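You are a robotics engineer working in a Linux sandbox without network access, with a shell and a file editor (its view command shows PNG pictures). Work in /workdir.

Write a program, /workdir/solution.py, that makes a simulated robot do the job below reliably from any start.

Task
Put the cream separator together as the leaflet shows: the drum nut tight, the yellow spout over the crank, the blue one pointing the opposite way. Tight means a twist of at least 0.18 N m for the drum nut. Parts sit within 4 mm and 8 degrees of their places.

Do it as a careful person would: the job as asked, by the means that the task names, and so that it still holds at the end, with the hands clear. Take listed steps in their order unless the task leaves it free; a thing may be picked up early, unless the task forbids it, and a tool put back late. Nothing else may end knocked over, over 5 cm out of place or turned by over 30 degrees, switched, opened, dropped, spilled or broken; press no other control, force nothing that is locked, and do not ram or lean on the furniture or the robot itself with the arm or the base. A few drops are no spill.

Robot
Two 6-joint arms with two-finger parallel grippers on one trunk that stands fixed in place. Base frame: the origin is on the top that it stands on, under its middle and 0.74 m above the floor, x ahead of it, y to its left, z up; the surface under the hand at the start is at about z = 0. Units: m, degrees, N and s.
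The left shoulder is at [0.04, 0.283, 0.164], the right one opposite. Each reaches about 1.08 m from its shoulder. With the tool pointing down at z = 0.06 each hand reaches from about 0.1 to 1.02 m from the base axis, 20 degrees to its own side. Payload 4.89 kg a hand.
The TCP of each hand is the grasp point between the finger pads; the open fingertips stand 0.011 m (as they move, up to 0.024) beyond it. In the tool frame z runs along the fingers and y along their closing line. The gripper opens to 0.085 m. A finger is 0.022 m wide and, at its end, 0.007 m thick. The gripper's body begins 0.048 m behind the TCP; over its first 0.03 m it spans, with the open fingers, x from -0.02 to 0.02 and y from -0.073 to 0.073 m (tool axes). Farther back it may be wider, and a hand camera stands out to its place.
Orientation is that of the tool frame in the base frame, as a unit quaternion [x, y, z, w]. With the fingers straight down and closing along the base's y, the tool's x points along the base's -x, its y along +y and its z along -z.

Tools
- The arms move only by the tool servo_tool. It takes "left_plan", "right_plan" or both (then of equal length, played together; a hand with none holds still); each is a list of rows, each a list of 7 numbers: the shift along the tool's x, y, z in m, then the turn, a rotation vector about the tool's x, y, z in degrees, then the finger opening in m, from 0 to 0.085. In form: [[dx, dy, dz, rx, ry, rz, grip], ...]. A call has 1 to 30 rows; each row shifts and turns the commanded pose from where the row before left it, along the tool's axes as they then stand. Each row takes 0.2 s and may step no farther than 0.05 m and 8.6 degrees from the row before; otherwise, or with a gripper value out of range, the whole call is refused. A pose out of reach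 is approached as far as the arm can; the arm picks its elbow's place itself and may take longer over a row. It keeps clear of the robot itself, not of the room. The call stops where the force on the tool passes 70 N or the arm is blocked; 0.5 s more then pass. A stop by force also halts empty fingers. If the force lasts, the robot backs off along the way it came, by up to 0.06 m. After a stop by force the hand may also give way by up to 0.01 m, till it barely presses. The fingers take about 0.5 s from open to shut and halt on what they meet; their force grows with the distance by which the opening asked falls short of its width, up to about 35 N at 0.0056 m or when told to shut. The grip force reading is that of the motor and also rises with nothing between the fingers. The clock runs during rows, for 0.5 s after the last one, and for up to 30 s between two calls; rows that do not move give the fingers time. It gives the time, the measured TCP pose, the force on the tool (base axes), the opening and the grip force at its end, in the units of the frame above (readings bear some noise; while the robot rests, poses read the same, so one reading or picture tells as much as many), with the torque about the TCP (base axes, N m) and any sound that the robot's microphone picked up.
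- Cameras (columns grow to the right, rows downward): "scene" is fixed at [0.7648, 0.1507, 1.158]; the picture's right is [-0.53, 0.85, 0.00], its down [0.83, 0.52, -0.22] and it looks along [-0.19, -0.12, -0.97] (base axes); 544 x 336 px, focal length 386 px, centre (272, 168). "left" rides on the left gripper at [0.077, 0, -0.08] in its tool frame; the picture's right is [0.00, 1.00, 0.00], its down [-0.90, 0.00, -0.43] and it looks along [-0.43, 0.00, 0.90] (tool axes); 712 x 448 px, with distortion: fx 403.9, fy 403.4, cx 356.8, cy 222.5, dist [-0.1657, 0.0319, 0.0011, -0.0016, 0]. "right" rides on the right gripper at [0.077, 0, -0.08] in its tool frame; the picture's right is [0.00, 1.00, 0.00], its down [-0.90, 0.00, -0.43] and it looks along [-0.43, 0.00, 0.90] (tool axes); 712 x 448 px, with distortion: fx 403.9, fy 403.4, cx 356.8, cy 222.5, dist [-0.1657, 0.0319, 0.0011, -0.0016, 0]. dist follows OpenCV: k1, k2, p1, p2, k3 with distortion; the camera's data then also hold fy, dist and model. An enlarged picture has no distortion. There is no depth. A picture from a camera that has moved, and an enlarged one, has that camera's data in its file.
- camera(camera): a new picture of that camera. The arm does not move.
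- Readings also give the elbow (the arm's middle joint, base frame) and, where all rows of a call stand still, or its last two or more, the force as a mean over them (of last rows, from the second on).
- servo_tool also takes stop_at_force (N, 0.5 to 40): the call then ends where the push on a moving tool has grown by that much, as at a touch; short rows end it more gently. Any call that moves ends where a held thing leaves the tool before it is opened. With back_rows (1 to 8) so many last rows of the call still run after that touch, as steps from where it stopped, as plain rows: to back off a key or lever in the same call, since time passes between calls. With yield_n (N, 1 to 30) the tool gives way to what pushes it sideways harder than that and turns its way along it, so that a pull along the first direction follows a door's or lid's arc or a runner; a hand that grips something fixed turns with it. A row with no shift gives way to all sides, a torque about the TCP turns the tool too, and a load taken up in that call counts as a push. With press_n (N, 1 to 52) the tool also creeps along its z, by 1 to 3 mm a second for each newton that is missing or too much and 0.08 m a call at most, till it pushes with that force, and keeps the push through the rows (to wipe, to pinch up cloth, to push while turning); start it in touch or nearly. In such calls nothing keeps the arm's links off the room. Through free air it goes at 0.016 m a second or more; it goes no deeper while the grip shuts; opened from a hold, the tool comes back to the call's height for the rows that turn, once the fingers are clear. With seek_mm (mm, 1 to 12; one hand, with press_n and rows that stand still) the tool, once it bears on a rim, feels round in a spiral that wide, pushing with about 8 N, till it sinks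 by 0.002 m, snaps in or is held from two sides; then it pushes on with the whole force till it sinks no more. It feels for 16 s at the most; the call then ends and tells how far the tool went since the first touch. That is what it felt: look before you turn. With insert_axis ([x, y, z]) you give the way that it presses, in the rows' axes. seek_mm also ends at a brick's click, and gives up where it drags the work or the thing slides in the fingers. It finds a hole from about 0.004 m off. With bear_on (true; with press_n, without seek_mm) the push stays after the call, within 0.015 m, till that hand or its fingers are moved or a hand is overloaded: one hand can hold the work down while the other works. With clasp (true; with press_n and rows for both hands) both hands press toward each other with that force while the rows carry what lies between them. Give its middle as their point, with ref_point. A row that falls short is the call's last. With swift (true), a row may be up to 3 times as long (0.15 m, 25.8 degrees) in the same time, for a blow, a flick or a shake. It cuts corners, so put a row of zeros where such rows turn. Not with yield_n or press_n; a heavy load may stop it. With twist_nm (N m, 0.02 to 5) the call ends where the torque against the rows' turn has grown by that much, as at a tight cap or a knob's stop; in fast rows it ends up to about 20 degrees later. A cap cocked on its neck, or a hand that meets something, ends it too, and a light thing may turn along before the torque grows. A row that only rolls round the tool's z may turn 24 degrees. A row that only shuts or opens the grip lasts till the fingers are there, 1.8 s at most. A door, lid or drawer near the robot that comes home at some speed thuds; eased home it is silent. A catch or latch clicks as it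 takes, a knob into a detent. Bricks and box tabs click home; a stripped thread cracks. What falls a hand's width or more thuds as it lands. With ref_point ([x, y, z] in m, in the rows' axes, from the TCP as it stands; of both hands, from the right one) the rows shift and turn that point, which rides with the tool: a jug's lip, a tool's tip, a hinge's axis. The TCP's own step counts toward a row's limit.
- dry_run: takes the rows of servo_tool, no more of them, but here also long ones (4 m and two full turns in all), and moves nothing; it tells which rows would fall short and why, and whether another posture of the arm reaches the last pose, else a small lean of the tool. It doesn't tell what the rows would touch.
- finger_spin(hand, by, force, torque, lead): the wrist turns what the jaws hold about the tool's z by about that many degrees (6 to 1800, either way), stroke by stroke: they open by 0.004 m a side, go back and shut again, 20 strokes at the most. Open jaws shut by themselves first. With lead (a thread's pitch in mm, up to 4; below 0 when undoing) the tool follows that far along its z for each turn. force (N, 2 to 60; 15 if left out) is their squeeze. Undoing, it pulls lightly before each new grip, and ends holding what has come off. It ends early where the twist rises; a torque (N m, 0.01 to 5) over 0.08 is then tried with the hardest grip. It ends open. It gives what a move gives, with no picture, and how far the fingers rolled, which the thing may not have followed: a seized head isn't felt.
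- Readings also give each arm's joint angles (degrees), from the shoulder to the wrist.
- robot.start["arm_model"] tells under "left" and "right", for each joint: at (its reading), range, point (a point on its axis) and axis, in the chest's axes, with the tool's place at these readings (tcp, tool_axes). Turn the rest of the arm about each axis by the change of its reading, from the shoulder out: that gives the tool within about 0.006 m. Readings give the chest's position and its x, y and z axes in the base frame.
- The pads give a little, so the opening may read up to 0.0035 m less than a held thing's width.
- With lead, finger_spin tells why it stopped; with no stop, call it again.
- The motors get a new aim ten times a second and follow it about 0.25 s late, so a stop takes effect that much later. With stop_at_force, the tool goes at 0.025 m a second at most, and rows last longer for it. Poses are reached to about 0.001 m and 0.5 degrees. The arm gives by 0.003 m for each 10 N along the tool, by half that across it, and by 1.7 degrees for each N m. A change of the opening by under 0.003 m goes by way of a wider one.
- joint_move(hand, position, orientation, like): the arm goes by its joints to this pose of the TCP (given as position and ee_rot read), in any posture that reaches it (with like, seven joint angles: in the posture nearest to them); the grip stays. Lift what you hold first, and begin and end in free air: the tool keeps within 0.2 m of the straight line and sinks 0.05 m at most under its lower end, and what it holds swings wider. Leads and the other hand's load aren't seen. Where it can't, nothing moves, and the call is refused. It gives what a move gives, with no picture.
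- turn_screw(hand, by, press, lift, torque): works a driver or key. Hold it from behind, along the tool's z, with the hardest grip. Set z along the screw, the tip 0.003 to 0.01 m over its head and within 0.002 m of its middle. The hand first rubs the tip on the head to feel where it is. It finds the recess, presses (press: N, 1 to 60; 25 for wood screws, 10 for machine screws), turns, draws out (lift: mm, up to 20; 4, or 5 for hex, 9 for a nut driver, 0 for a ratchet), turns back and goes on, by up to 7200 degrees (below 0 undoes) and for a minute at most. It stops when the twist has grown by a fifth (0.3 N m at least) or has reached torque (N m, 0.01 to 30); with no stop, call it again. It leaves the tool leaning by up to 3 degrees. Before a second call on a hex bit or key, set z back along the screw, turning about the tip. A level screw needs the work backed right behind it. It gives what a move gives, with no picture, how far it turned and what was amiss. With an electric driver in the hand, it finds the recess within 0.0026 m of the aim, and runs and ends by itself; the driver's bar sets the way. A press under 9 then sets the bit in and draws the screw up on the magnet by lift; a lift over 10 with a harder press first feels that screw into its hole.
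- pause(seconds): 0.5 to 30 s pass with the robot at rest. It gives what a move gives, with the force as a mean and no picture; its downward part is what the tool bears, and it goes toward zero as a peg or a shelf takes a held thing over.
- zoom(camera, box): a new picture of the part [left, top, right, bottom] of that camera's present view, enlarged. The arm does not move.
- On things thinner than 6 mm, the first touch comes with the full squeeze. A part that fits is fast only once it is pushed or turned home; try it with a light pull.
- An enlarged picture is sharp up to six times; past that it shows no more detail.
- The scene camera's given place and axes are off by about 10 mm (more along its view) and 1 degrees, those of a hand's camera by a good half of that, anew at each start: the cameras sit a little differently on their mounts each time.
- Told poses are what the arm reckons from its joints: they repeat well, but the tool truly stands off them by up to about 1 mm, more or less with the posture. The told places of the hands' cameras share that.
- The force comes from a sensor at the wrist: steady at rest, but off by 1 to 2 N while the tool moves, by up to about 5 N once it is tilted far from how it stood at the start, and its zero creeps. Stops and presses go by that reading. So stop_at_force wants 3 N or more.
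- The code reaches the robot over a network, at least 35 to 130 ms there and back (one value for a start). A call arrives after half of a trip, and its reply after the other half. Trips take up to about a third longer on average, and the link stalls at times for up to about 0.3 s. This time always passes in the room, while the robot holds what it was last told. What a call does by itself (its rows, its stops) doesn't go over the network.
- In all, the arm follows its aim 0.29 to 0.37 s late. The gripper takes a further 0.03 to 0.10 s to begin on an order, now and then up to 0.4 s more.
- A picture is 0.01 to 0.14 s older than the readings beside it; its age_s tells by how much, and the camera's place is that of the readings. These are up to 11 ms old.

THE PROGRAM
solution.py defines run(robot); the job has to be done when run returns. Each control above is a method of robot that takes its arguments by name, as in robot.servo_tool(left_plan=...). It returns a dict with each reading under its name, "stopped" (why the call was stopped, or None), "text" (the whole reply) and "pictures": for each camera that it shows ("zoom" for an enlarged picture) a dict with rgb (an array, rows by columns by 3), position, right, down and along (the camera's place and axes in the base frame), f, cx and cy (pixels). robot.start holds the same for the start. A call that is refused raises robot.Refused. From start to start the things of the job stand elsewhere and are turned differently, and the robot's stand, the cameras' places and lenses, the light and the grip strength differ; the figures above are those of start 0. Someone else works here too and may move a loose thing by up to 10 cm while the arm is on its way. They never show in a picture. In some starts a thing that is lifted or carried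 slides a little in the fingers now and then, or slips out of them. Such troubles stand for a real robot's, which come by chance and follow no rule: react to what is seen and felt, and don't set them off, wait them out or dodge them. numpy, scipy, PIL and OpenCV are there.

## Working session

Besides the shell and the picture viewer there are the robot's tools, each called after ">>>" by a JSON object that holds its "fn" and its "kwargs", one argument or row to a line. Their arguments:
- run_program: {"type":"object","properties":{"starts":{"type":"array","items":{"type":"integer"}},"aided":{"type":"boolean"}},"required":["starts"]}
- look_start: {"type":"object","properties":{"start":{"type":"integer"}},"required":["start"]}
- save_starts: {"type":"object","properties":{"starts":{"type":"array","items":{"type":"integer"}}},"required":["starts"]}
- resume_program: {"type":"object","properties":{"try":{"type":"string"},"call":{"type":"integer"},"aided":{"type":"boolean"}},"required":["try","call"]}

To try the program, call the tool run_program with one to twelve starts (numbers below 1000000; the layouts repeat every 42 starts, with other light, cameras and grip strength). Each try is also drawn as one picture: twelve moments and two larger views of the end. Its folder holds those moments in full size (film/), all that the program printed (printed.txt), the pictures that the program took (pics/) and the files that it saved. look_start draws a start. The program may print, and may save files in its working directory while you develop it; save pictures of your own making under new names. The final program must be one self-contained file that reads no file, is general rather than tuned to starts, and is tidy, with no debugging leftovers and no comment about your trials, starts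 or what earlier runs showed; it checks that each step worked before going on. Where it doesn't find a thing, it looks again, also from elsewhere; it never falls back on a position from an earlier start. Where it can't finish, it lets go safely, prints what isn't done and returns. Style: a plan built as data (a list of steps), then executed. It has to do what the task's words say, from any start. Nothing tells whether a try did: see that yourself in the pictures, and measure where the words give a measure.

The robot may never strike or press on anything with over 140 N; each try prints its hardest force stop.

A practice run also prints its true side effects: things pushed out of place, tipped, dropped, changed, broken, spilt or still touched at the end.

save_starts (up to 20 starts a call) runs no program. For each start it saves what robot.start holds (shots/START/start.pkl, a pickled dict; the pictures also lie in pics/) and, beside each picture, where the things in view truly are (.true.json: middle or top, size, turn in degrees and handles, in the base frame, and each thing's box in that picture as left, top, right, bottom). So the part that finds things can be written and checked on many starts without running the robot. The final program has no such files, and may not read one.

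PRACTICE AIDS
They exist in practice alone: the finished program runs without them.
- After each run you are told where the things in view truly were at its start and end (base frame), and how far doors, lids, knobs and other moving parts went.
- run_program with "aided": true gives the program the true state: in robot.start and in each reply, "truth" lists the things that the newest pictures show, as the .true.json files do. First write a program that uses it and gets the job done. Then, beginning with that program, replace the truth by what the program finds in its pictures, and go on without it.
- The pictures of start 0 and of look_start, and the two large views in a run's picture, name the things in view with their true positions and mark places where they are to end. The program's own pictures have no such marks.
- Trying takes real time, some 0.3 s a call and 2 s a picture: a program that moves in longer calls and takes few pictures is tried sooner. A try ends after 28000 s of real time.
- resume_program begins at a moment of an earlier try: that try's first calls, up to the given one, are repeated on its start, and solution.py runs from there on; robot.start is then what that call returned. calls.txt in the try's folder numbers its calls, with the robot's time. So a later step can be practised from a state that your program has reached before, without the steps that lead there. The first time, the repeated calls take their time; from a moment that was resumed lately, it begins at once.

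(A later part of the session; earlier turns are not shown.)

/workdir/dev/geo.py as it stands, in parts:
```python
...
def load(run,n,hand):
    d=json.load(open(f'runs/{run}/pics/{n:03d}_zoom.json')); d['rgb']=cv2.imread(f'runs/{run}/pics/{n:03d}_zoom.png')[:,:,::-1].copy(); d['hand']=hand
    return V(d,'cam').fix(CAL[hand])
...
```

```bash
cd /workdir && cat dev/src/3_arm.py dev/rec.py dev/geo.py tab.py
```

```text
# ---------------------------------------------------------------- the arm

class Kinematics:
    """Closed-form kinematics of one arm with its elbow up; the right arm is the left one's mirror image."""

    def __init__(self, hand, model, chest):
        self.mirror = np.diag([1.0, 1.0 if hand == "left" else -1.0, 1.0, 1.0])
        points = carry(self.mirror, np.array(model["point"]) + chest)
        tcp = carry(self.mirror, np.array(model["tcp"]) + chest)
        across = heading(90 - model["at"][0])
        in_plane = lambda v: np.linalg.norm(v - across * (v @ across))
        self.base = points[0]
        self.upper, self.fore = in_plane(points[3] - points[1]), in_plane(points[4] - points[3])
        self.shoulder_side, self.elbow_side, self.wrist_side = ((points[[1, 3, 5]] - self.base) @ across)
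        roll_axis = carry(self.mirror, model["axis"][5])
        self.wrist = abs((tcp - points[5]) @ roll_axis)
        self.tool = np.linalg.norm(np.cross(tcp - points[5], roll_axis))
        self.limits = np.delete(np.array(model["range"]), 2, 0)

    def forward(self, q):
        """The tool's pose and the line of the arm's links, from the shoulder to the wrist."""
        across = heading(90 - q[0])
        lean = lambda degrees: heading(-q[0], 90 - degrees)
        elbow = self.base + self.upper * lean(q[1])
        bend = elbow + self.fore * lean(q[1] + q[2])
        roll_axis = lean(q[1] + q[2] - q[3] + 90)
        wrist = bend + self.wrist_side * across + self.wrist * roll_axis
        tool = frame(np.stack([roll_axis, across, np.cross(roll_axis, across)], 1), wrist)
        tool = tool @ turn(X, q[4] - 90) @ turn(Z, q[5]) @ DOWN @ shift(self.tool * Z)
        links = [self.base + self.shoulder_side * across, elbow + self.shoulder_side * across,
                 elbow + self.elbow_side * across, bend + self.elbow_side * across,
                 bend + self.wrist_side * across, wrist]
        return self.mirror @ tool @ self.mirror, carry(self.mirror, links)

    def solve(self, pose, near=None):
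        """Joint angles for a pose, well away from limits and singular postures; None if there are none."""
        pose = self.mirror @ pose @ self.mirror
        pointing = pose[:3, 2]
        wrist = pose[:3, 3] - self.tool * pointing - self.base
        spread = np.hypot(*wrist[:2])
        if spread < 1.5 * abs(self.wrist_side):
            return None
        pan = np.degrees(np.arctan2(wrist[1], wrist[0]) - np.arcsin(self.wrist_side / spread))
        ahead, across = heading(pan), heading(pan + 90)
        roll = np.degrees(np.arccos(np.clip(-pointing @ across, -1, 1)))
        roll_axis = unit(np.cross(pointing, across))
        bend = wrist - self.wrist * roll_axis
        reach = np.hypot(bend @ ahead, bend[2])
        cosine = (reach ** 2 - self.upper ** 2 - self.fore ** 2) / (2 * self.upper * self.fore)
        if not (abs(cosine) < 0.975 and 14 < roll < 166):
            return None
        elbow = np.arccos(cosine)
        lift = np.arctan2(bend @ ahead, bend[2]) - np.arctan2(self.fore * np.sin(elbow), self.upper + self.fore * cosine)
        pitch = np.degrees(lift + elbow + np.arctan2(roll_axis[2], roll_axis @ ahead))
        spin = np.degrees(np.arctan2(pose[:3, 0] @ np.cross(pointing, roll_axis), -pose[:3, 0] @ roll_axis))
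        lowest = self.limits[3, 0]
        q = np.array([-pan, np.degrees(lift), np.degrees(elbow), (pitch - lowest) % 360 + lowest, roll, spin])
        if (q < self.limits[:, 0] + 4).any() or (q > self.limits[:, 1] - 4).any():
            return None
        return None if near is not None and np.abs(q - near).max() > 35 else q


def fingertip(gap):
    """How far the fingertips stand beyond the TCP; they swing forward on their links as they close."""
    return np.sqrt(0.0571 ** 2 - (gap / 2 - 0.0055) ** 2) - 0.0327


def gripper_boxes(gap):
    inner, tip = gap / 2 / MM, fingertip(gap) / MM
    boxes = [box((-20, 20), (-73, 73), (-80, -48))]
    for side in (-1, 1):
        across = lambda near, far: (side * near, side * far)
        boxes += [box((-11, 11), across(inner, inner + 7.2), (tip - 38, tip)),
                  box((-7.5, 7.5), across(inner + 7, inner + 13.5), (tip - 40, tip - 6.5)),
                  box((-19, 19), across(inner, inner + 33), (tip - 54, tip - 39)),
                  box((-19.5, 19.5), across(max(inner - 12, 0), min(inner + 52, 75)), (-50, tip - 52))]
    return boxes




# ================= dev recorder (not part of the final program)
import pickle as _pickle, time as _time
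class Recorder:
    def __init__(s, robot):
        s._r = robot; s.start = robot.start; s.Refused = robot.Refused; s.log = [('start', {}, s._slim(robot.start))]; s.t0 = _time.time(); s.inside = 0.
    def _slim(s, r):
        r = dict(r); r['pictures'] = {k: {**{a: b for a, b in v.items() if a != 'rgb'}, 'png': cv2.imencode('.jpg', v['rgb'], [1, 97, cv2.IMWRITE_JPEG_SAMPLING_FACTOR, cv2.IMWRITE_JPEG_SAMPLING_FACTOR_444])[1]} for k, v in r.get('pictures', {}).items()}
        return r
    def __getattr__(s, name):
        def call(**kw):
            t = _time.time(); r = getattr(s._r, name)(**kw); s.inside += _time.time() - t
            s.log.append((name, kw, s._slim(r))); return r
        return call
    def save(s):
        _pickle.dump(s.log, open('log.pkl', 'wb')); print('REAL %.0f s, in calls %.0f s' % (_time.time() - s.t0, s.inside))
_run = run
def run(robot):
    rec = Recorder(robot)
    try: _run(rec)
    finally: rec.save()
# dev helpers for measuring the parts
import pickle,numpy as np,cv2
from scipy.spatial.transform import Rotation as Rot
from scipy.optimize import least_squares
from scipy.ndimage import map_coordinates
CAM_P=np.array([.0769,0,-.0803]); _a=np.array([-.4306,0,.9026]); _a/=np.linalg.norm(_a); CAM_R=np.stack([[0,1,0],np.cross(_a,[0,1,0]),_a],1)
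def rv(w): return Rot.from_rotvec(w).as_matrix()
class V:
    def __init__(s,d,src='mix'):
        s.d=d; u,_,v=np.linalg.svd(np.stack([d['right'],d['down'],d['along']],1)); s.R0=u@v; s.P0=np.array(d['position'])
        if src!='cam':
            p,R=d['poses'][d['hand']]
            if src=='tcp': s.R0=R@CAM_R
            s.P0=p+s.R0@CAM_R.T@CAM_P
        s.f=d['f']; s.c=np.array([d['cx'],d['cy']]); s.rgb=d['rgb']
        s.im=cv2.GaussianBlur(np.sqrt(d['rgb'].astype(np.float32)/255+.01),(0,0),1.0)
        s.fix(np.zeros(6))
    def fix(s,x,fs=1.,dc=-.5):
        s.R=s.R0@rv(x[:3]); s.P=s.P0+s.R0@x[3:6]; s.fs=fs; s.dc=dc; return s
    def proj(s,X):
        q=(X-s.P)@s.R; return q[...,:2]/q[...,2:]*s.f*s.fs+s.c+s.dc
    def ray(s,uv):
        uv=np.asarray(uv,float); d=np.concatenate([(uv-s.c-s.dc)/s.f/s.fs,np.ones(uv.shape[:-1]+(1,))],-1)@s.R.T; return d/np.linalg.norm(d,axis=-1,keepdims=True)
    def prof(s,uv,n,reach):
        o=np.arange(-reach-2,reach+2.1,.5); t=np.stack([-n[:,1],n[:,0]],1); acc=0
        for k in (-1.5,0,1.5):
            P=(uv+k*t)[:,None]+o[None,:,None]*n[:,None]
            acc=acc+cv2.remap(s.im,P[...,0].astype(np.float32),P[...,1].astype(np.float32),cv2.INTER_CUBIC,borderMode=cv2.BORDER_REPLICATE)/3
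        return o[1:-1],np.linalg.norm(acc[:,2:]-acc[:,:-2],axis=2)
    def match(s,uv,n,reach):
        o,g=s.prof(uv,n,reach)
        pk=(g[:,1:-1]>g[:,:-2])&(g[:,1:-1]>=g[:,2:])
        sc=np.where(pk,np.minimum(g[:,1:-1],.05)*np.exp(-.5*(o[1:-1]/(reach*.6))**2),0)
        j=sc.argmax(1)+1; i=np.arange(len(uv)); a,b,c=g[i,j-1],g[i,j],g[i,j+1]
        off=o[j]+.5*np.clip((a-c)/(2*(a-2*b+c)-1e-9),-1,1)
        ok=(sc.max(1)>0)&(b>.008)&(np.abs(off)<reach)&(uv[:,0]>3)&(uv[:,1]>3)&(uv[:,0]<708)&(uv[:,1]<445)
        return off,ok*np.minimum(b/.03,1)
def circ(r,z,n=90,a0=0,a1=360):
    a=np.radians(np.linspace(a0,a1,n,endpoint=False)); X=np.stack([r*np.cos(a),r*np.sin(a),np.full(n,z)],1)/1000
    return X,np.stack([-np.sin(a),np.cos(a),0*a],1)
def seg(A,B,n=8):
    A=np.array(A,float)/1000;B=np.array(B,float)/1000; t=np.linspace(.15,.85,n)[:,None]
    return A+(B-A)*t,np.tile((B-A)/np.linalg.norm(B-A),(n,1))
def square(h,z,n=8):
    c=[(h,h,z),(-h,h,z),(-h,-h,z),(h,-h,z)]; return cat([seg(c[i],c[(i+1)%4],n) for i in range(4)])
def cat(L): return np.vstack([l[0] for l in L]),np.vstack([l[1] for l in L])
def normals(v,X,T):
    uv=v.proj(X); t=v.proj(X+1e-4*T)-uv; t/=np.linalg.norm(t,axis=1,keepdims=True); return uv,np.stack([-t[:,1],t[:,0]],1)
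def joint(views,model,x0,sig,reaches=(8,5,3,2,2),verbose=True):
    """model(x,i)->(X,T) world points for view i; also fixes view i"""
    x=np.array(x0,float); x0=x.copy(); sig=np.array(sig,float)
    for reach in reaches:
        M=[]
        for i,v in enumerate(views):
            X,T=model(x,i); uv,n=normals(v,X,T); off,w=v.match(uv,n,reach); M.append((uv+off[:,None]*n,n,w))
        def res(y,split=False):
            x=x0+y*sig; r=[]
            for i,v in enumerate(views):
                X,_=model(x,i); q,n,w=M[i]; e=((v.proj(X)-q)*n).sum(1)
                if split: r.append((e,w)); continue
                c=reach*.3; r.append(w*np.sign(e)*c*np.sqrt(np.log1p((e/c)**2))/.5)
            return r if split else np.concatenate(r+[y])
        o=least_squares(res,(x-x0)/sig,max_nfev=12); x=x0+o.x*sig
    if verbose: print('med px',[ (round(float(np.median(np.abs(e[w>0]))),2),round(float((w>0).mean()),2)) for e,w in res(o.x,True)])
    return x
def draw(v,X,scale=1,col=(0,255,0)):
    im=cv2.resize((np.sqrt(v.rgb[:,:,::-1]/255.)*255).astype(np.uint8),None,fx=scale,fy=scale)
    for u in (v.proj(X)+.5)*scale-.5:
        if np.all(np.abs(u)<5000): cv2.circle(im,(int(round(u[0]*8)),int(round(u[1]*8))),6,col,-1,cv2.LINE_AA,3)
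    return im
def shift_search(v,X,T,reach=40):
    uv,n=normals(v,X,T); gx=cv2.Sobel(v.im,-1,1,0)/8; gy=cv2.Sobel(v.im,-1,0,1)/8
    a=(gx*gx-gy*gy).sum(2); b=(2*gx*gy).sum(2); m=np.sqrt(a*a+b*b)+.02**2
    a=cv2.GaussianBlur(a/m,(0,0),1.2); b=cv2.GaussianBlur(b/m,(0,0),1.2)
    a=np.pad(a,300); b=np.pad(b,300); acc=0
    for (u,w),(nx,ny) in zip(np.round(uv).astype(int)+300,n):
        if reach<u<a.shape[1]-reach-1 and reach<w<a.shape[0]-reach-1:
            acc=acc+a[w-reach:w+reach+1,u-reach:u+reach+1]*(nx*nx-ny*ny)+b[w-reach:w+reach+1,u-reach:u+reach+1]*2*nx*ny
    j=np.unravel_index(acc.argmax(),acc.shape); return np.array([j[1]-reach,j[0]-reach]),acc.max()/len(uv)
CAL={'left':np.array([7.94,-2.42,-12.27,-2.93,-1.26,1.82])/1000,'right':np.array([2.04,-3.91,-8.06,2.83,2.1,3.66])/1000}
def rect(v,O,ex,ey,xr,yr,k,step=5,gam=.55):
    xs=np.arange(xr[0],xr[1],1/k); ys=np.arange(yr[1],yr[0],-1/k)
    X=np.array(O)+(xs[None,:,None]*np.array(ex)+ys[:,None,None]*np.array(ey))/1000
    uv=v.proj(X).astype(np.float32); im=cv2.remap(v.rgb[:,:,::-1],uv[...,0],uv[...,1],cv2.INTER_CUBIC)
    im=((im/255.)**gam*255).astype(np.uint8); ov=im.copy()
    for x in range(int(np.ceil(xr[0]/step))*step,int(xr[1]),step):
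        c=int(round((x-xr[0])*k)); cv2.line(ov,(c,0),(c,len(ys)),(255,255,0),1)
        if x%(2*step)==0: cv2.putText(im,str(x),(c+1,11),0,.4,(0,255,255)); cv2.putText(ov,str(x),(c+1,11),0,.4,(0,255,255))
    for y in range(int(np.ceil(yr[0]/step))*step,int(yr[1]),step):
        c=int(round((yr[1]-y)*k)); cv2.line(ov,(0,c),(len(xs),c),(255,255,0),1)
        if y%(2*step)==0: cv2.putText(im,str(y),(1,c-1),0,.4,(0,255,255)); cv2.putText(ov,str(y),(1,c-1),0,.4,(0,255,255))
    return cv2.addWeighted(im,.7,ov,.3,0)
def pack(ims,W=1500):
    rows=[[]]
    for i in ims:
        if sum(j.shape[1]+4 for j in rows[-1])+i.shape[1]>W: rows.append([])
        rows[-1].append(i)
    out=np.zeros((sum(max(i.shape[0] for i in r)+4 for r in rows),W,3),np.uint8); y=0
    for r in rows:
        x=0
        for i in r: out[y:y+i.shape[0],x:x+i.shape[1]]=i; x+=i.shape[1]+4
        y+=max(i.shape[0] for i in r)+4
    return out
import json
def load(run,n,hand):
    d=json.load(open(f'runs/{run}/pics/{n:03d}_zoom.json')); d['rgb']=cv2.imread(f'runs/{run}/pics/{n:03d}_zoom.png')[:,:,::-1].copy(); d['hand']=hand
    return V(d,'cam').fix(CAL[hand])
def shot(S,i): return V(S[i]).fix(CAL[S[i]['hand']])
import json,glob,pickle,sys,numpy as np
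def truth(i):
    th={}
    for c in ['scene','left','right']:
        for t in json.load(open(f'shots/{i}/pics/000_{c}.true.json'))['things']:
            k=t['name']
            if k=='cone disc': k+=' %.2f'%t['centre'][1]
            th[k]=t
    return th
if __name__=='__main__':
  short={'separator stand':'st','drum base':'base','drum hood':'hood','skim milk spout':'blue','cream spout':'yel','float chamber':'ch','milk float':'fl','separator milk bowl':'bowl','separator crank':'crank','drum nut':'nut','separator board':'board','cream separator leaflet':'leaf'}
  for i in list(range(20))+[42,43,44]:
    th=truth(i)
    print(i,' '.join(f"{s}({th[k]['centre'][0]:.2f},{th[k]['centre'][1]:.2f},z{th[k]['foot_top_z'][0]*1000:.0f},{th[k]['yaw']:.0f})" for k,s in short.items() if k in th))
  sz={}
  for i in range(20):
    for k,t in truth(i).items(): sz.setdefault(t['name'],set()).add((tuple(t['size']),t['tilt']))
  print(sz)
  for i in range(20):
    s=pickle.load(open(f'shots/{i}/start.pkl','rb'))
    print(i,s['left_position'],s['right_position'],s['chest position'],s['pictures']['scene']['position'],s['pictures']['left']['f'],s['pictures']['left']['rgb'].shape, s['pictures']['left'].get('dist'))
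```

```bash
cd /workdir && cat dev/e4.py && cat dev/lib0.py && ls runs runs/007_start3 shots/0 shots/0/pics
```

```text
CAMERA_MOUNT = frame(np.stack([Y, np.cross(heading(180, 64.5), Y), heading(180, 64.5)], 1), (0.0769, 0, -0.0803))
def tool_for(eye, target, azimuth, aside=0.):
    along = unit(np.array(target) - eye)
    d = unit(heading(azimuth) - along * (heading(azimuth) @ along))
    return frame(np.stack([np.cross(d, along), d, along], 1), eye) @ turn(Y, aside) @ inverse(CAMERA_MOUNT)
def run(robot):
    last = dict(robot.start)
    K = {h: Kinematics(h, robot.start['arm_model'][h], np.array(robot.start['chest position'])) for h in HANDS}
    def pose(h): return frame(Rotation.from_quat(last[h + '_ee_rot']).as_matrix(), last[h + '_position'])
    def path(h, T):
        A = pose(h); qa, qb = K[h].solve(A), K[h].solve(T)
        n = int(max(np.linalg.norm(A[:3, 3] - T[:3, 3]) / .045, np.abs(qa - qb).max() / 7, np.linalg.norm(rotation_vector(inverse(A) @ T)) / 7)) + 1
        def P(t):
            p = between(A, T, t); p[:3, :3] = K[h].forward(qa + t * (qb - qa))[0][:3, :3]; return p
        while True:
            ps = [P(t) for t in np.linspace(0, 1, n + 1)]
            rows = [[*map(float, (inverse(a) @ b)[:3, 3]), *map(float, rotation_vector(inverse(a) @ b)), .085] for a, b in zip(ps, ps[1:])]
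            if max(np.linalg.norm(r[3:6]) for r in rows) < 8.5: return rows
            n += 1
    still = [0, 0, 0, 0, 0, 0, .085]
    def go(**goal):
        rows = {h: path(h, T) for h, T in goal.items()}; n = max(map(len, rows.values())) + 2
        rows = {h: r + [still] * (n - len(r)) for h, r in rows.items()}
        for i in range(0, n, 30):
            last.update(robot.servo_tool(**{h + '_plan': r[i:i + 30] for h, r in rows.items()}))
        print([(np.round((pose(h) - T)[:3, 3] * 1000, 1).tolist(), np.round(rotation_vector(inverse(T) @ pose(h)), 2).tolist()) for h, T in goal.items()], last['stopped'])
    for x in (.40, .60):
        go(left=shift([x, .25, .39]) @ DOWN, right=shift([x, -.25, .39]) @ DOWN)
        for h in HANDS:
            for b in ([0, 0, 400, 252], [312, 0, 712, 252]): robot.zoom(camera=h, box=b)
    st = [t for t in robot.start['truth'] if t['name'] == 'separator stand'][0]
    S = np.array([*st['centre'][:2], .12])
    park = {'left': shift([.5, .48, .39]) @ DOWN, 'right': shift([.5, -.48, .39]) @ DOWN}
    go(**park)
    for h, sg in (('left', 1), ('right', -1)):
        for az, el, dist in ((-90 * sg, 52, .24), (0, 65, .23), (85 * sg, 70, .23)):
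            go(**{h: tool_for(S + dist * heading(az + 180, el), S, az)})
            w = int(404 * .075 / dist); robot.zoom(camera=h, box=[int(356 - w * 1.59), 215 - w, int(356 + w * 1.59), 215 + w])
        go(**{h: park[h]})
    if st['centre'][1] > 0.03:
        go(left=shift([.55, .15, .39]) @ DOWN)
        go(right=tool_for(np.array([.5, -.2, .42]), [.5, .15, .48], -90) if 0 else shift([.5, -.15, .40]) @ turn(Z, 90) @ turn(Y, -70) @ DOWN)
        robot.zoom(camera='right', box=[0, 0, 712, 448])
        go(left=shift([.55, .15, .39]) @ turn(Z, 90) @ DOWN)
        robot.zoom(camera='right', box=[0, 0, 712, 448])
import numpy as np, cv2, pickle, time
from scipy.spatial.transform import Rotation as Rot

def rz(d): return Rot.from_euler('z', d, degrees=True).as_matrix()
DOWN = np.diag([-1., 1., -1.])
def down(yaw=0.): return rz(yaw) @ DOWN
CAM_P = np.array([0.077, 0, -0.08])
_a = np.array([-0.431, 0, 0.9024]); _r = np.array([0, 1., 0]); _d = np.cross(_a, _r)
CAM_R = np.stack([_r, _d, _a], 1)

def look_pose(target, eye, up=None):
    a = np.array(target, float) - eye; a /= np.linalg.norm(a)
    if up is None: up = np.array([0, 0, 1.])
    # picture 'down' ~ toward up (camera is mounted upside down)
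    d = up - a * (up @ a); d /= np.linalg.norm(d)
    r = np.cross(d, a)
    R = np.stack([r, d, a], 1) @ CAM_R.T
    return eye - R @ CAM_P, R

class Bot:
    def __init__(s, robot):
        s.r = robot; s.last = robot.start; s.grip = {'left': .085, 'right': .085}
        s.cmd = {h: s.pose(h) for h in ('left', 'right')}
        s.truth = {}
        s.note(robot.start)
    def note(s, r):
        if 'left_position' in r: s.last = r
        for t in r.get('truth', []) or []:
            s.truth[t['name']] = t
        return r
    def pose(s, h):
        return np.array(s.last[h + '_position'], float), Rot.from_quat(s.last[h + '_ee_rot']).as_matrix()
    def rows(s, h, p, R, step=0.045, turn=8., grip=None):
        p0, R0 = s.pose(h)
        g = s.grip[h] if grip is None else grip
        rv = Rot.from_matrix(R0.T @ R).as_rotvec()
        n = max(1, int(np.ceil(np.linalg.norm(p - p0) / step)), int(np.ceil(np.degrees(np.linalg.norm(rv)) / turn)))
        out = []; Rc = R0
        for i in range(n):
            out.append([*(Rc.T @ (p - p0) / n), *np.degrees(rv / n), g])
            Rc = Rc @ Rot.from_rotvec(rv / n).as_matrix()
        return [[float(x) for x in r] for r in out]
    def go(s, h, p, R, step=0.045, grip=None, turn=8., **kw):
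        if grip is not None: s.grip[h] = grip
        rows = s.rows(h, np.array(p, float), R, step, turn)
        for i in range(0, len(rows), 30):
            r = s.note(s.r.servo_tool(**{h + '_plan': rows[i:i + 30]}, **kw))
            if r['stopped']: print('STOP', r['stopped']); break
        return r
    def fingers(s, h, g):
        s.grip[h] = g
        return s.note(s.r.servo_tool(**{h + '_plan': [[0, 0, 0, 0, 0, 0, g]]}))
    def show(s, h, tag=''):
        L = s.last
        print(tag, 't', L['time_s'], 'p', L[h + '_position'], 'F', L[h + '_contact_force'], 'T', L[h + '_wrist_torque'], 'gap', L[h + '_finger_gap'], L[h + '_grasp_force'], 'stop', L['stopped'])

def sph(az, el):
    az, el = np.radians(az), np.radians(el)
    return np.array([np.cos(el) * np.cos(az), np.cos(el) * np.sin(az), np.sin(el)])
SHOTS = []
def snap(b, h, tag, c=None, half=None):
    b.note(b.r.pause(seconds=0.6))
    if c is None: box = [0, 0, 712, 448]
    else:
        p, R = b.pose(h)
        q = (R @ CAM_R).T @ (np.array(c) - p - R @ CAM_P)
        xn = q[:2] / q[2]; xn = xn * (1 - .1657 * (xn @ xn))
        u, v = 356.8 + 404 * xn[0], 222.5 + 404 * xn[1]
        w = min(355, max(60, half / q[2] * 404 / .63)); hh = w * .629
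        u = np.clip(u, w, 712 - w); v = np.clip(v, hh, 448 - hh)
        box = [int(u - w), int(v - hh), int(u + w), int(v + hh)]
    r = b.note(b.r.zoom(camera=h, box=box))
    d = dict(r['pictures']['zoom']); d.update(tag=tag, hand=h, box=box, poses={k: b.pose(k) for k in ('left', 'right')}, gap={k: b.last[k + '_finger_gap'] for k in ('left', 'right')}, truth=r.get('truth'), keys=list(r))
    SHOTS.append(d)
    pickle.dump(SHOTS, open('shots.pkl', 'wb'))
    return d
runs:
002_start0
004_start0
005_start0
006_start0
007_start13
007_start3
007_start4
007_start9

runs/007_start3:
calls.txt
film
film.png
log.pkl
pics
printed.txt
solution.py

shots/0:
pics
start.pkl

shots/0/pics:
000_left.json
000_left.png
000_left.true.json
000_right.json
000_right.png
000_right.true.json
000_scene.json
000_scene.png
000_scene.true.json
```

View /workdir/start0/pics/000_scene.png

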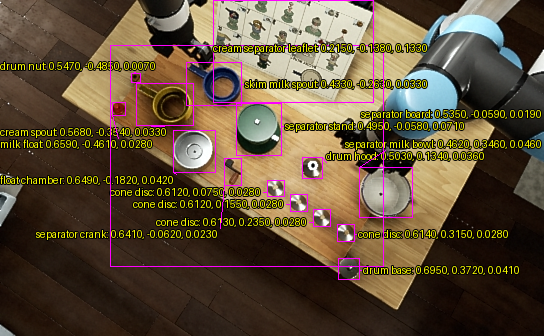

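```bash
cd /workdir && python3 tab.py | head -21 && cat runs/007_start3/calls.txt | cut -c1-160 | head -50 && cat dev/mont.py && python3 - <<'E'
import pickle,cv2,numpy as np
L=pickle.load(open('runs/007_start3/log.pkl','rb'))
ims=[]
for n,k,r in L:
    for c,p in r['pictures'].items():
        im=cv2.imdecode(p['png'],1)[:,:,::-1]
        ims.append(cv2.resize(im,(474,299)))
while len(ims)%4: ims.append(ims[0]*0)
cv2.imwrite('/tmp/a.png',np.vstack([np.hstack(ims[i:i+4]) for i in range(0,len(ims),4)]))
print(L[1][2]['text'])
E
```

```text
0 st(0.49,-0.06,z14,89) base(0.69,0.37,z0,-64) hood(0.50,0.13,z14,92) blue(0.43,-0.26,z14,-91) yel(0.57,-0.35,z14,-88) ch(0.65,-0.18,z14,-96) fl(0.66,-0.46,z14,0) bowl(0.46,0.35,z14,-68) crank(0.64,-0.06,z14,89) nut(0.55,-0.48,z0,-4) board(0.54,-0.06,z0,89) leaf(0.21,-0.14,z0,98)
1 st(0.43,-0.03,z14,-90) base(0.48,0.10,z14,156) hood(0.38,0.14,z14,-26) blue(0.42,-0.26,z14,-90) yel(0.52,-0.35,z14,90) ch(0.66,-0.20,z14,10) fl(0.63,-0.46,z14,-72) bowl(0.41,0.31,z14,180) crank(0.63,-0.06,z14,90) nut(0.60,-0.38,z14,63) board(0.52,-0.05,z0,90) leaf(0.21,-0.14,z0,91)
2 st(0.48,0.01,z14,91) base(0.50,0.13,z14,89) hood(0.39,0.16,z14,-44) blue(0.42,-0.19,z14,-89) yel(0.53,-0.29,z14,91) ch(0.67,-0.12,z14,-5) fl(0.68,-0.23,z14,33) bowl(0.47,0.34,z14,165) crank(0.63,0.01,z14,91) nut(0.69,-0.36,z14,24) board(0.52,0.01,z0,91) leaf(0.21,-0.11,z0,95)
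3 st(0.54,0.05,z14,89) base(0.56,0.18,z14,102) hood(0.74,0.34,z14,-68) blue(0.47,-0.15,z14,-91) yel(0.57,-0.25,z14,89) ch(0.72,-0.10,z14,-14) fl(0.73,-0.35,z14,66) bowl(0.48,0.47,z-12,119) crank(0.68,0.05,z14,89) nut(0.76,0.01,z0,-22) board(0.58,0.05,z0,89) leaf(0.24,0.08,z0,102)
4 st(0.48,0.02,z14,-23) base(0.72,0.07,z14,-175) hood(0.54,0.17,z14,-86) blue(0.46,-0.20,z14,-90) yel(0.56,-0.30,z14,90) ch(0.65,-0.16,z14,90) fl(0.68,-0.46,z0,-55) bowl(0.38,0.35,z-5,85) crank(0.67,-0.00,z14,90) nut(0.46,-0.35,z14,-162) board(0.56,-0.00,z0,90) leaf(0.26,-0.04,z0,89)
5 st(0.48,0.08,z14,-9) base(0.56,0.50,z0,92) hood(0.66,0.23,z14,2) blue(0.42,-0.15,z14,-90) yel(0.52,-0.25,z14,90) ch(0.58,-0.09,z14,-84) fl(0.70,-0.34,z-5,132) bowl(0.36,0.39,z14,-168) crank(0.63,0.05,z14,90) nut(0.68,-0.24,z14,174) board(0.52,0.05,z0,90) leaf(0.20,0.04,z0,98)
6 st(0.48,-0.05,z14,90) base(0.50,0.08,z14,146) hood(0.37,0.12,z14,3) blue(0.42,-0.25,z14,-90) yel(0.52,-0.35,z14,90) ch(0.61,-0.21,z14,90) fl(0.41,-0.39,z14,-44) bowl(0.39,0.30,z14,-4) crank(0.63,-0.05,z14,90) nut(0.70,-0.32,z-2,104) board(0.52,-0.05,z0,90)
7 st(0.49,-0.02,z14,90) base(0.68,0.25,z14,-160) hood(0.69,0.11,z14,-178) blue(0.43,-0.23,z14,-90) yel(0.53,-0.33,z14,90) ch(0.62,-0.18,z14,90) fl(0.57,-0.49,z0,-56) bowl(0.35,0.29,z-9,-72) crank(0.64,-0.03,z14,90) nut(0.71,-0.10,z0,-170) board(0.53,-0.02,z0,90) leaf(0.21,-0.14,z0,89)
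8 st(0.44,-0.05,z14,-2) base(0.51,0.09,z14,57) hood(0.52,0.35,z0,-179) blue(0.42,-0.30,z14,-90) yel(0.52,-0.40,z14,90) ch(0.63,-0.22,z14,-76) fl(0.43,-0.47,z14,-70) bowl(0.39,0.25,z14,172) crank(0.63,-0.10,z14,90) nut(0.61,-0.54,z0,-111) board(0.52,-0.10,z0,90) leaf(0.18,-0.11,z0,96)
9 st(0.53,-0.01,z14,89) base(0.74,0.26,z14,150) hood(0.50,0.15,z14,-155) blue(0.47,-0.21,z14,-91) yel(0.56,-0.31,z14,89) ch(0.65,-0.17,z14,89) fl(0.74,-0.28,z-4,155) bowl(0.40,0.36,z-10,105) crank(0.68,-0.01,z14,89) nut(0.74,-0.34,z-3,109) board(0.57,-0.01,z0,89) leaf(0.24,-0.09,z0,87)
10 st(0.48,-0.06,z14,-5) base(0.72,0.19,z14,31) hood(0.53,0.21,z14,109) blue(0.46,-0.29,z14,-91) yel(0.56,-0.39,z14,89) ch(0.64,-0.25,z14,89) fl(0.70,-0.38,z14,168) bowl(0.48,0.34,z-5,92) crank(0.67,-0.09,z14,89) nut(0.70,-0.45,z14,-46) board(0.56,-0.09,z0,89) leaf(0.25,-0.05,z0,93)
11 st(0.48,0.01,z14,92) base(0.67,0.23,z14,-42) hood(0.39,0.17,z14,92) blue(0.43,-0.19,z14,-88) yel(0.53,-0.29,z14,92) ch(0.63,-0.10,z14,-83) fl(0.62,-0.37,z14,-95) bowl(0.41,0.32,z14,4) crank(0.62,0.02,z14,92) nut(0.60,-0.45,z0,-35) board(0.52,0.01,z0,92) leaf(0.21,-0.03,z0,90)
12 st(0.54,0.01,z14,90) base(0.43,0.25,z14,108) hood(0.42,0.12,z14,-87) blue(0.47,-0.19,z14,-90) yel(0.58,-0.29,z14,90) ch(0.66,-0.15,z14,90) fl(0.67,-0.45,z0,-56) bowl(0.51,0.37,z14,-92) crank(0.68,0.01,z14,90) nut(0.74,-0.30,z14,87) board(0.57,0.01,z0,90)
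13 st(0.47,-0.09,z14,6) base(0.73,0.03,z14,15) hood(0.54,0.11,z14,-135) blue(0.48,-0.29,z14,-89) yel(0.57,-0.45,z14,-179) ch(0.66,-0.24,z14,91) fl(0.72,-0.50,z-3,-100) bowl(0.49,0.35,z-7,-73) crank(0.68,-0.08,z14,91) nut(0.71,-0.41,z14,18) board(0.57,-0.08,z0,91)
14 st(0.50,-0.04,z14,-106) base(0.55,0.34,z14,-73) hood(0.43,0.15,z14,-178) blue(0.47,-0.23,z14,-91) yel(0.56,-0.33,z14,89) ch(0.71,-0.15,z14,166) fl(0.69,-0.36,z14,134) bowl(0.40,0.34,z-9,-168) crank(0.68,-0.03,z14,89) nut(0.63,-0.45,z0,146) board(0.57,-0.03,z0,89) leaf(0.23,-0.04,z0,81)
15 st(0.53,0.01,z14,89) base(0.74,0.39,z14,-63) hood(0.46,0.16,z14,-144) blue(0.47,-0.19,z14,-91) yel(0.57,-0.29,z14,89) ch(0.66,-0.15,z14,89) fl(0.72,-0.28,z14,141) bowl(0.49,0.29,z14,-5) crank(0.68,0.01,z14,89) nut(0.70,-0.40,z14,-177) board(0.57,0.01,z0,89) leaf(0.24,-0.04,z0,83)
16 st(0.54,-0.08,z14,89) base(0.55,0.10,z14,174) hood(0.47,0.13,z14,82) blue(0.48,-0.28,z14,-91) yel(0.58,-0.51,z14,-77) ch(0.69,-0.22,z14,84) fl(0.59,-0.32,z14,127) bowl(0.48,0.28,z14,-163) crank(0.68,-0.08,z14,89) nut(0.74,-0.41,z14,90) board(0.58,-0.08,z0,89) leaf(0.23,-0.16,z0,89)
17 st(0.53,0.05,z14,90) base(0.56,0.17,z14,-88) hood(0.45,0.21,z14,90) blue(0.47,-0.15,z14,-90) yel(0.57,-0.25,z14,90) ch(0.66,-0.11,z14,90) fl(0.75,-0.35,z-2,-174) bowl(0.48,0.47,z-12,-153) crank(0.68,0.05,z14,90) nut(0.67,-0.41,z0,105) board(0.57,0.05,z0,90) leaf(0.25,-0.01,z0,82)
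18 st(0.54,-0.06,z14,90) base(0.73,0.07,z14,96) hood(0.42,0.01,z14,-84) blue(0.48,-0.27,z14,-90) yel(0.58,-0.36,z14,90) ch(0.67,-0.22,z14,90) fl(0.69,-0.49,z-4,-14) bowl(0.45,0.30,z14,-170) crank(0.69,-0.06,z14,90) nut(0.76,-0.19,z0,48) board(0.58,-0.06,z0,90) leaf(0.27,-0.06,z0,88)
19 st(0.48,-0.01,z14,99) base(0.50,0.13,z14,89) hood(0.41,0.13,z14,89) blue(0.42,-0.24,z14,-91) yel(0.59,-0.31,z14,95) ch(0.65,-0.14,z14,88) fl(0.54,-0.17,z14,-79) bowl(0.40,0.28,z14,13) crank(0.64,-0.04,z14,89) nut(0.70,-0.45,z-4,-58) board(0.53,-0.04,z0,89) leaf(0.20,-0.13,z0,96)
42 st(0.49,-0.06,z14,89) base(0.69,0.37,z0,-64) hood(0.50,0.13,z14,92) blue(0.43,-0.26,z14,-91) yel(0.57,-0.35,z14,-88) ch(0.65,-0.18,z14,-96) fl(0.66,-0.46,z14,0) bowl(0.46,0.35,z14,-68) crank(0.64,-0.06,z14,89) nut(0.55,-0.48,z0,-4) board(0.54,-0.06,z0,89) leaf(0.21,-0.14,z0,98)
1 1.9 s servo_tool
2 1.9 s zoom
3 2.0 s zoom
4 2.1 s zoom
5 2.1 s zoom
6 4.2 s servo_tool
7 4.3 s zoom
8 4.4 s zoom
9 4.4 s zoom
10 4.5 s zoom
11 6.8 s servo_tool
12 10.5 s servo_tool
13 10.5 s zoom
14 14.6 s servo_tool
15 14.7 s zoom
16 18.3 s servo_tool
17 18.4 s zoom
18 23.5 s servo_tool
19 27.1 s servo_tool
20 27.2 s zoom
21 31.3 s servo_tool
22 31.4 s zoom
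23 35.0 s servo_tool
24 35.1 s zoom
25 40.4 s servo_tool
26 43.0 s servo_tool
27 47.3 s servo_tool
28 47.4 s zoom
29 51.1 s servo_tool
30 51.1 s zoom
import sys,cv2,numpy as np
def mont(files,cols,out,scale=1.0):
    im=[cv2.imread(f) if isinstance(f,str) else f for f in files]
    h,w=im[0].shape[:2]; w=int(w*scale);h=int(h*scale)
    im=[cv2.resize(i,(w,h),interpolation=cv2.INTER_AREA) for i in im]
    while len(im)%cols: im.append(np.zeros_like(im[0]))
    cv2.imwrite(out,np.vstack([np.hstack(im[i:i+cols]) for i in range(0,len(im),cols)]))
if __name__=='__main__':
    mont(sys.argv[4:],int(sys.argv[2]),sys.argv[1],float(sys.argv[3]))
time_s: 1.9
left_position: [0.4001, 0.2498, 0.3898]
left_ee_rot: [0.0, 1.0, 0.0, 0.0]
left_contact_force: [0.2, -0.5, -0.3]
left_mean force: [0.18, -0.55, -0.35]
left_wrist_torque: [0.08, 0.01, -0.01]
left_finger_gap: 0.0853
left_grasp_force: 0.1
left_joint angles: [6.0, -17.9, 0.0, 98.6, 80.7, 90.0, 5.9]
left_elbow: [-0.0709, 0.4269, 0.5679]
right_position: [0.4, -0.2499, 0.3901]
right_ee_rot: [-0.002, 1.0, 0.0, 0.0]
right_contact_force: [0.2, 0.0, 0.0]
right_mean force: [0.04, -0.95, -0.33]
right_wrist_torque: [0.0, 0.03, 0.0]
right_finger_gap: 0.0853
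right_grasp_force: 0.1
right_joint angles: [6.0, -17.9, 0.0, 98.6, 80.6, 90.0, 5.8]
right_elbow: [-0.0711, -0.4272, 0.5679]
left joints allow a turn about the tool's z of: [180.0, -170.0]
right joints allow a turn about the tool's z of: [170.0, -180.0]
chest position: [0.0001, 0.0001, 0.1641]
chest axes: [[1.0, 0.0, 0.0], [0.0, 1.0, 0.0], [0.0, 0.0, 1.0]]Exception ignored on flushing sys.stdout:
BrokenPipeError: [Errno 32] Broken pipe
```

View /tmp/a.png

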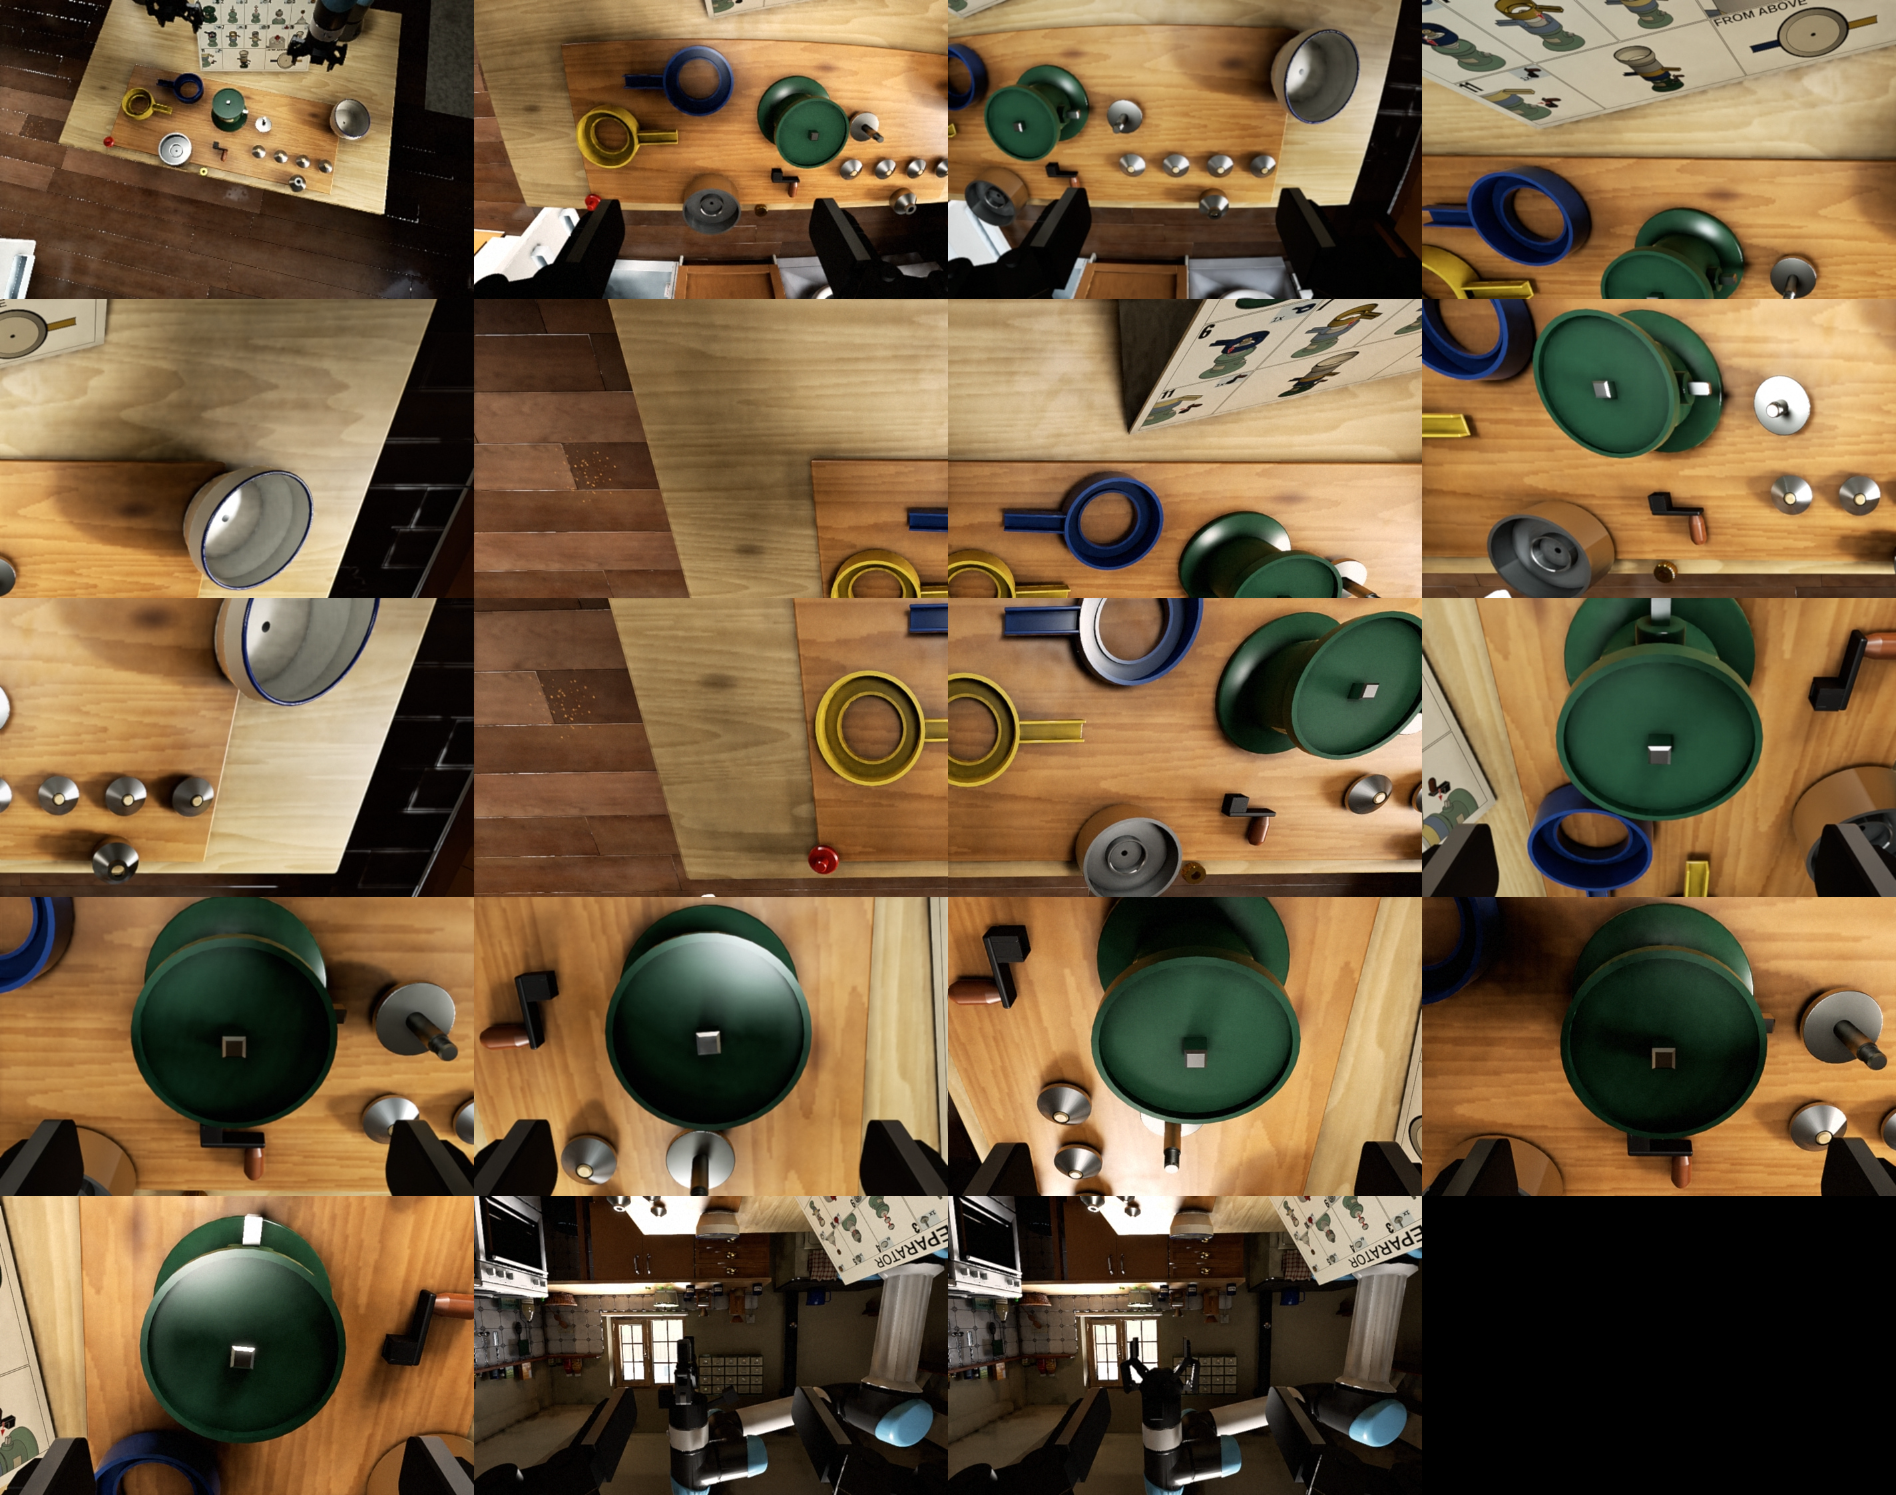

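```bash
cd /workdir && python3 - <<'E'
import pickle,numpy as np
s=pickle.load(open('shots/0/start.pkl','rb'))
for h in ('left','right'):
    m=s['arm_model'][h]; print(h,m['at'],m['range']); print(np.round(m['point'],3).tolist())
S=pickle.load(open('runs/005_start0/shots.pkl','rb'))
for i,d in enumerate(S):
    for t in d['truth'] or []:
        if 'leaflet' in t['name']: print(i,d['tag'],d['hand'],t['centre'],t['yaw'],t['tilt'],np.round(d['poses']['right'][0],2))
E
ls runs/005_start0/film runs/004_start0/film; cat runs/005_start0/calls.txt | wc -l
```

```text
left [8.43, -0.47, 0.0, 80.08, 79.58, 90.01, 8.31] [[-170.0, 170.0], [-95.0, 112.0], [0.0, 0.0], [2.0, 164.0], [-66.0, 273.0], [-170.0, 170.0], [-175.0, 175.0]]
[[0.06, 0.42, 0.0], [0.04, 0.284, 0.0], [0.04, 0.284, 0.0], [0.056, 0.414, 0.425], [0.437, 0.357, 0.496], [0.418, 0.231, 0.496], [0.517, 0.217, 0.396]]
right [8.58, -0.99, 0.0, 85.72, 84.79, 89.98, 8.54] [[-170.0, 170.0], [-95.0, 112.0], [0.0, 0.0], [2.0, 164.0], [-66.0, 273.0], [-170.0, 170.0], [-175.0, 175.0]]
[[0.06, -0.42, 0.0], [0.039, -0.284, 0.0], [0.039, -0.284, 0.0], [0.052, -0.414, 0.425], [0.438, -0.356, 0.461], [0.419, -0.23, 0.461], [0.518, -0.215, 0.361]]
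1 stand left [0.215, -0.138, 0.133] 98.0 0 [ 0.5  -0.45  0.35]
2 stand left [0.215, -0.138, 0.133] 98.0 0 [ 0.5  -0.45  0.35]
3 stand left [0.215, -0.138, 0.133] 98.0 0 [ 0.5  -0.45  0.35]
4 stand left [0.215, -0.138, 0.133] 98.0 0 [ 0.5  -0.45  0.35]
5 stand left [0.215, -0.138, 0.133] 98.0 0 [ 0.5  -0.45  0.35]
6 stand left [0.215, -0.138, 0.133] 98.0 0 [ 0.5  -0.45  0.35]
7 stand left [0.215, -0.138, 0.133] 98.0 0 [ 0.5  -0.45  0.35]
9 stand right [0.215, -0.138, 0.133] 98.0 0 [ 0.47 -0.06  0.26]
10 stand right [0.215, -0.138, 0.133] 98.0 0 [ 0.53 -0.06  0.23]
11 stand right [0.215, -0.138, 0.133] 98.0 0 [ 0.47 -0.09  0.25]
12 stand right [0.215, -0.138, 0.133] 98.0 0 [ 0.51 -0.1   0.33]
13 stand right [0.215, -0.138, 0.133] 98.0 0 [ 0.5  -0.14  0.24]
14 stand right [0.215, -0.138, 0.133] 98.0 0 [ 0.5  -0.07  0.21]
15 stand right [0.215, -0.138, 0.133] 98.0 0 [ 0.5  -0.03  0.26]
16 standside left [0.215, -0.138, 0.133] 98.0 0 [ 0.5  -0.45  0.35]
17 shaft left [0.215, -0.138, 0.133] 98.0 0 [ 0.5  -0.45  0.35]
18 standside left [0.215, -0.138, 0.133] 98.0 0 [ 0.5  -0.45  0.35]
19 shaft left [0.215, -0.138, 0.133] 98.0 0 [ 0.5  -0.45  0.35]
20 base right [0.215, -0.138, 0.133] 98.0 0 [ 0.55 -0.14  0.35]
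21 base right [0.215, -0.138, 0.133] 98.0 0 [ 0.55 -0.14  0.28]
22 base right [0.223, -0.136, 0.133] 99.0 0 [ 0.65 -0.1   0.38]
23 base own left [0.223, -0.136, 0.133] 99.0 0 [ 0.65 -0.1   0.38]
24 hood right [0.223, -0.136, 0.133] 99.0 0 [ 0.55 -0.14  0.37]
25 hood right [0.223, -0.136, 0.133] 99.0 0 [ 0.55 -0.14  0.3 ]
26 hood right [0.223, -0.136, 0.133] 99.0 0 [ 0.65 -0.1   0.4 ]
27 hood own left [0.223, -0.136, 0.133] 99.0 0 [ 0.65 -0.1   0.4 ]
28 disc right [0.224, -0.136, 0.133] 99.0 0 [ 0.55 -0.15  0.37]
29 disc right [0.224, -0.136, 0.133] 99.0 0 [ 0.55 -0.14  0.3 ]
30 disc right [0.225, -0.136, 0.133] 99.0 0 [ 0.65 -0.1   0.4 ]
31 disc own left [0.225, -0.136, 0.133] 99.0 0 [ 0.65 -0.1   0.4 ]
32 bowl right [0.225, -0.136, 0.133] 99.0 0 [ 0.55 -0.21  0.35]
33 bowl right [0.225, -0.136, 0.133] 99.0 0 [ 0.55 -0.21  0.27]
34 bowl right [0.225, -0.136, 0.133] 99.0 0 [ 0.65 -0.17  0.37]
35 bowl own left [0.225, -0.136, 0.133] 99.0 0 [ 0.65 -0.17  0.37]
36 chamber left [0.226, -0.136, 0.133] 100.0 0 [ 0.55 -0.02  0.34]
37 chamber left [0.226, -0.136, 0.133] 100.0 0 [ 0.55 -0.02  0.34]
38 chamber left [0.226, -0.136, 0.133] 100.0 0 [ 0.55 -0.02  0.34]
39 chamber own right [0.226, -0.136, 0.133] 100.0 0 [ 0.55 -0.02  0.34]
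40 blue left [0.226, -0.136, 0.133] 100.0 0 [ 0.55 -0.02  0.34]
41 blue left [0.226, -0.136, 0.133] 100.0 0 [ 0.55 -0.02  0.34]
42 blue left [0.226, -0.136, 0.133] 100.0 0 [ 0.55 -0.02  0.34]
43 blue own right [0.226, -0.136, 0.133] 100.0 0 [ 0.55 -0.02  0.34]
44 float left [0.226, -0.136, 0.133] 100.0 0 [ 0.55 -0.02  0.34]
45 float left [0.226, -0.136, 0.133] 100.0 0 [ 0.55 -0.02  0.34]
46 float left [0.226, -0.136, 0.133] 100.0 0 [ 0.55 -0.02  0.34]
47 float own right [0.226, -0.136, 0.133] 100.0 0 [ 0.55 -0.02  0.34]
48 nut left [0.226, -0.136, 0.133] 100.0 0 [ 0.55 -0.02  0.34]
49 nut left [0.226, -0.136, 0.133] 100.0 0 [ 0.55 -0.02  0.34]
50 nut left [0.226, -0.136, 0.133] 100.0 0 [ 0.55 -0.02  0.34]
51 nut own right [0.226, -0.136, 0.133] 100.0 0 [ 0.55 -0.02  0.34]
52 crank left [0.226, -0.136, 0.133] 100.0 0 [ 0.55 -0.02  0.34]
53 crank left [0.226, -0.136, 0.133] 100.0 0 [ 0.55 -0.02  0.34]
54 crank left [0.226, -0.136, 0.133] 100.0 0 [ 0.55 -0.02  0.34]
55 crank own right [0.226, -0.136, 0.133] 100.0 0 [ 0.55 -0.02  0.34]
runs/004_start0/film:
00_0s.png
01_0s.png
02_6s.png
03_6s.png
04_12s.png
05_12s.png
06_17s.png
07_17s.png
08_23s.png
09_23s.png
10_24s.png
11_24s.png

runs/005_start0/film:
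00_0s.png
01_22s.png
02_50s.png
03_70s.png
04_96s.png
05_124s.png
06_155s.png
07_194s.png
08_246s.png
09_289s.png
10_358s.png
11_441s.png
283
```

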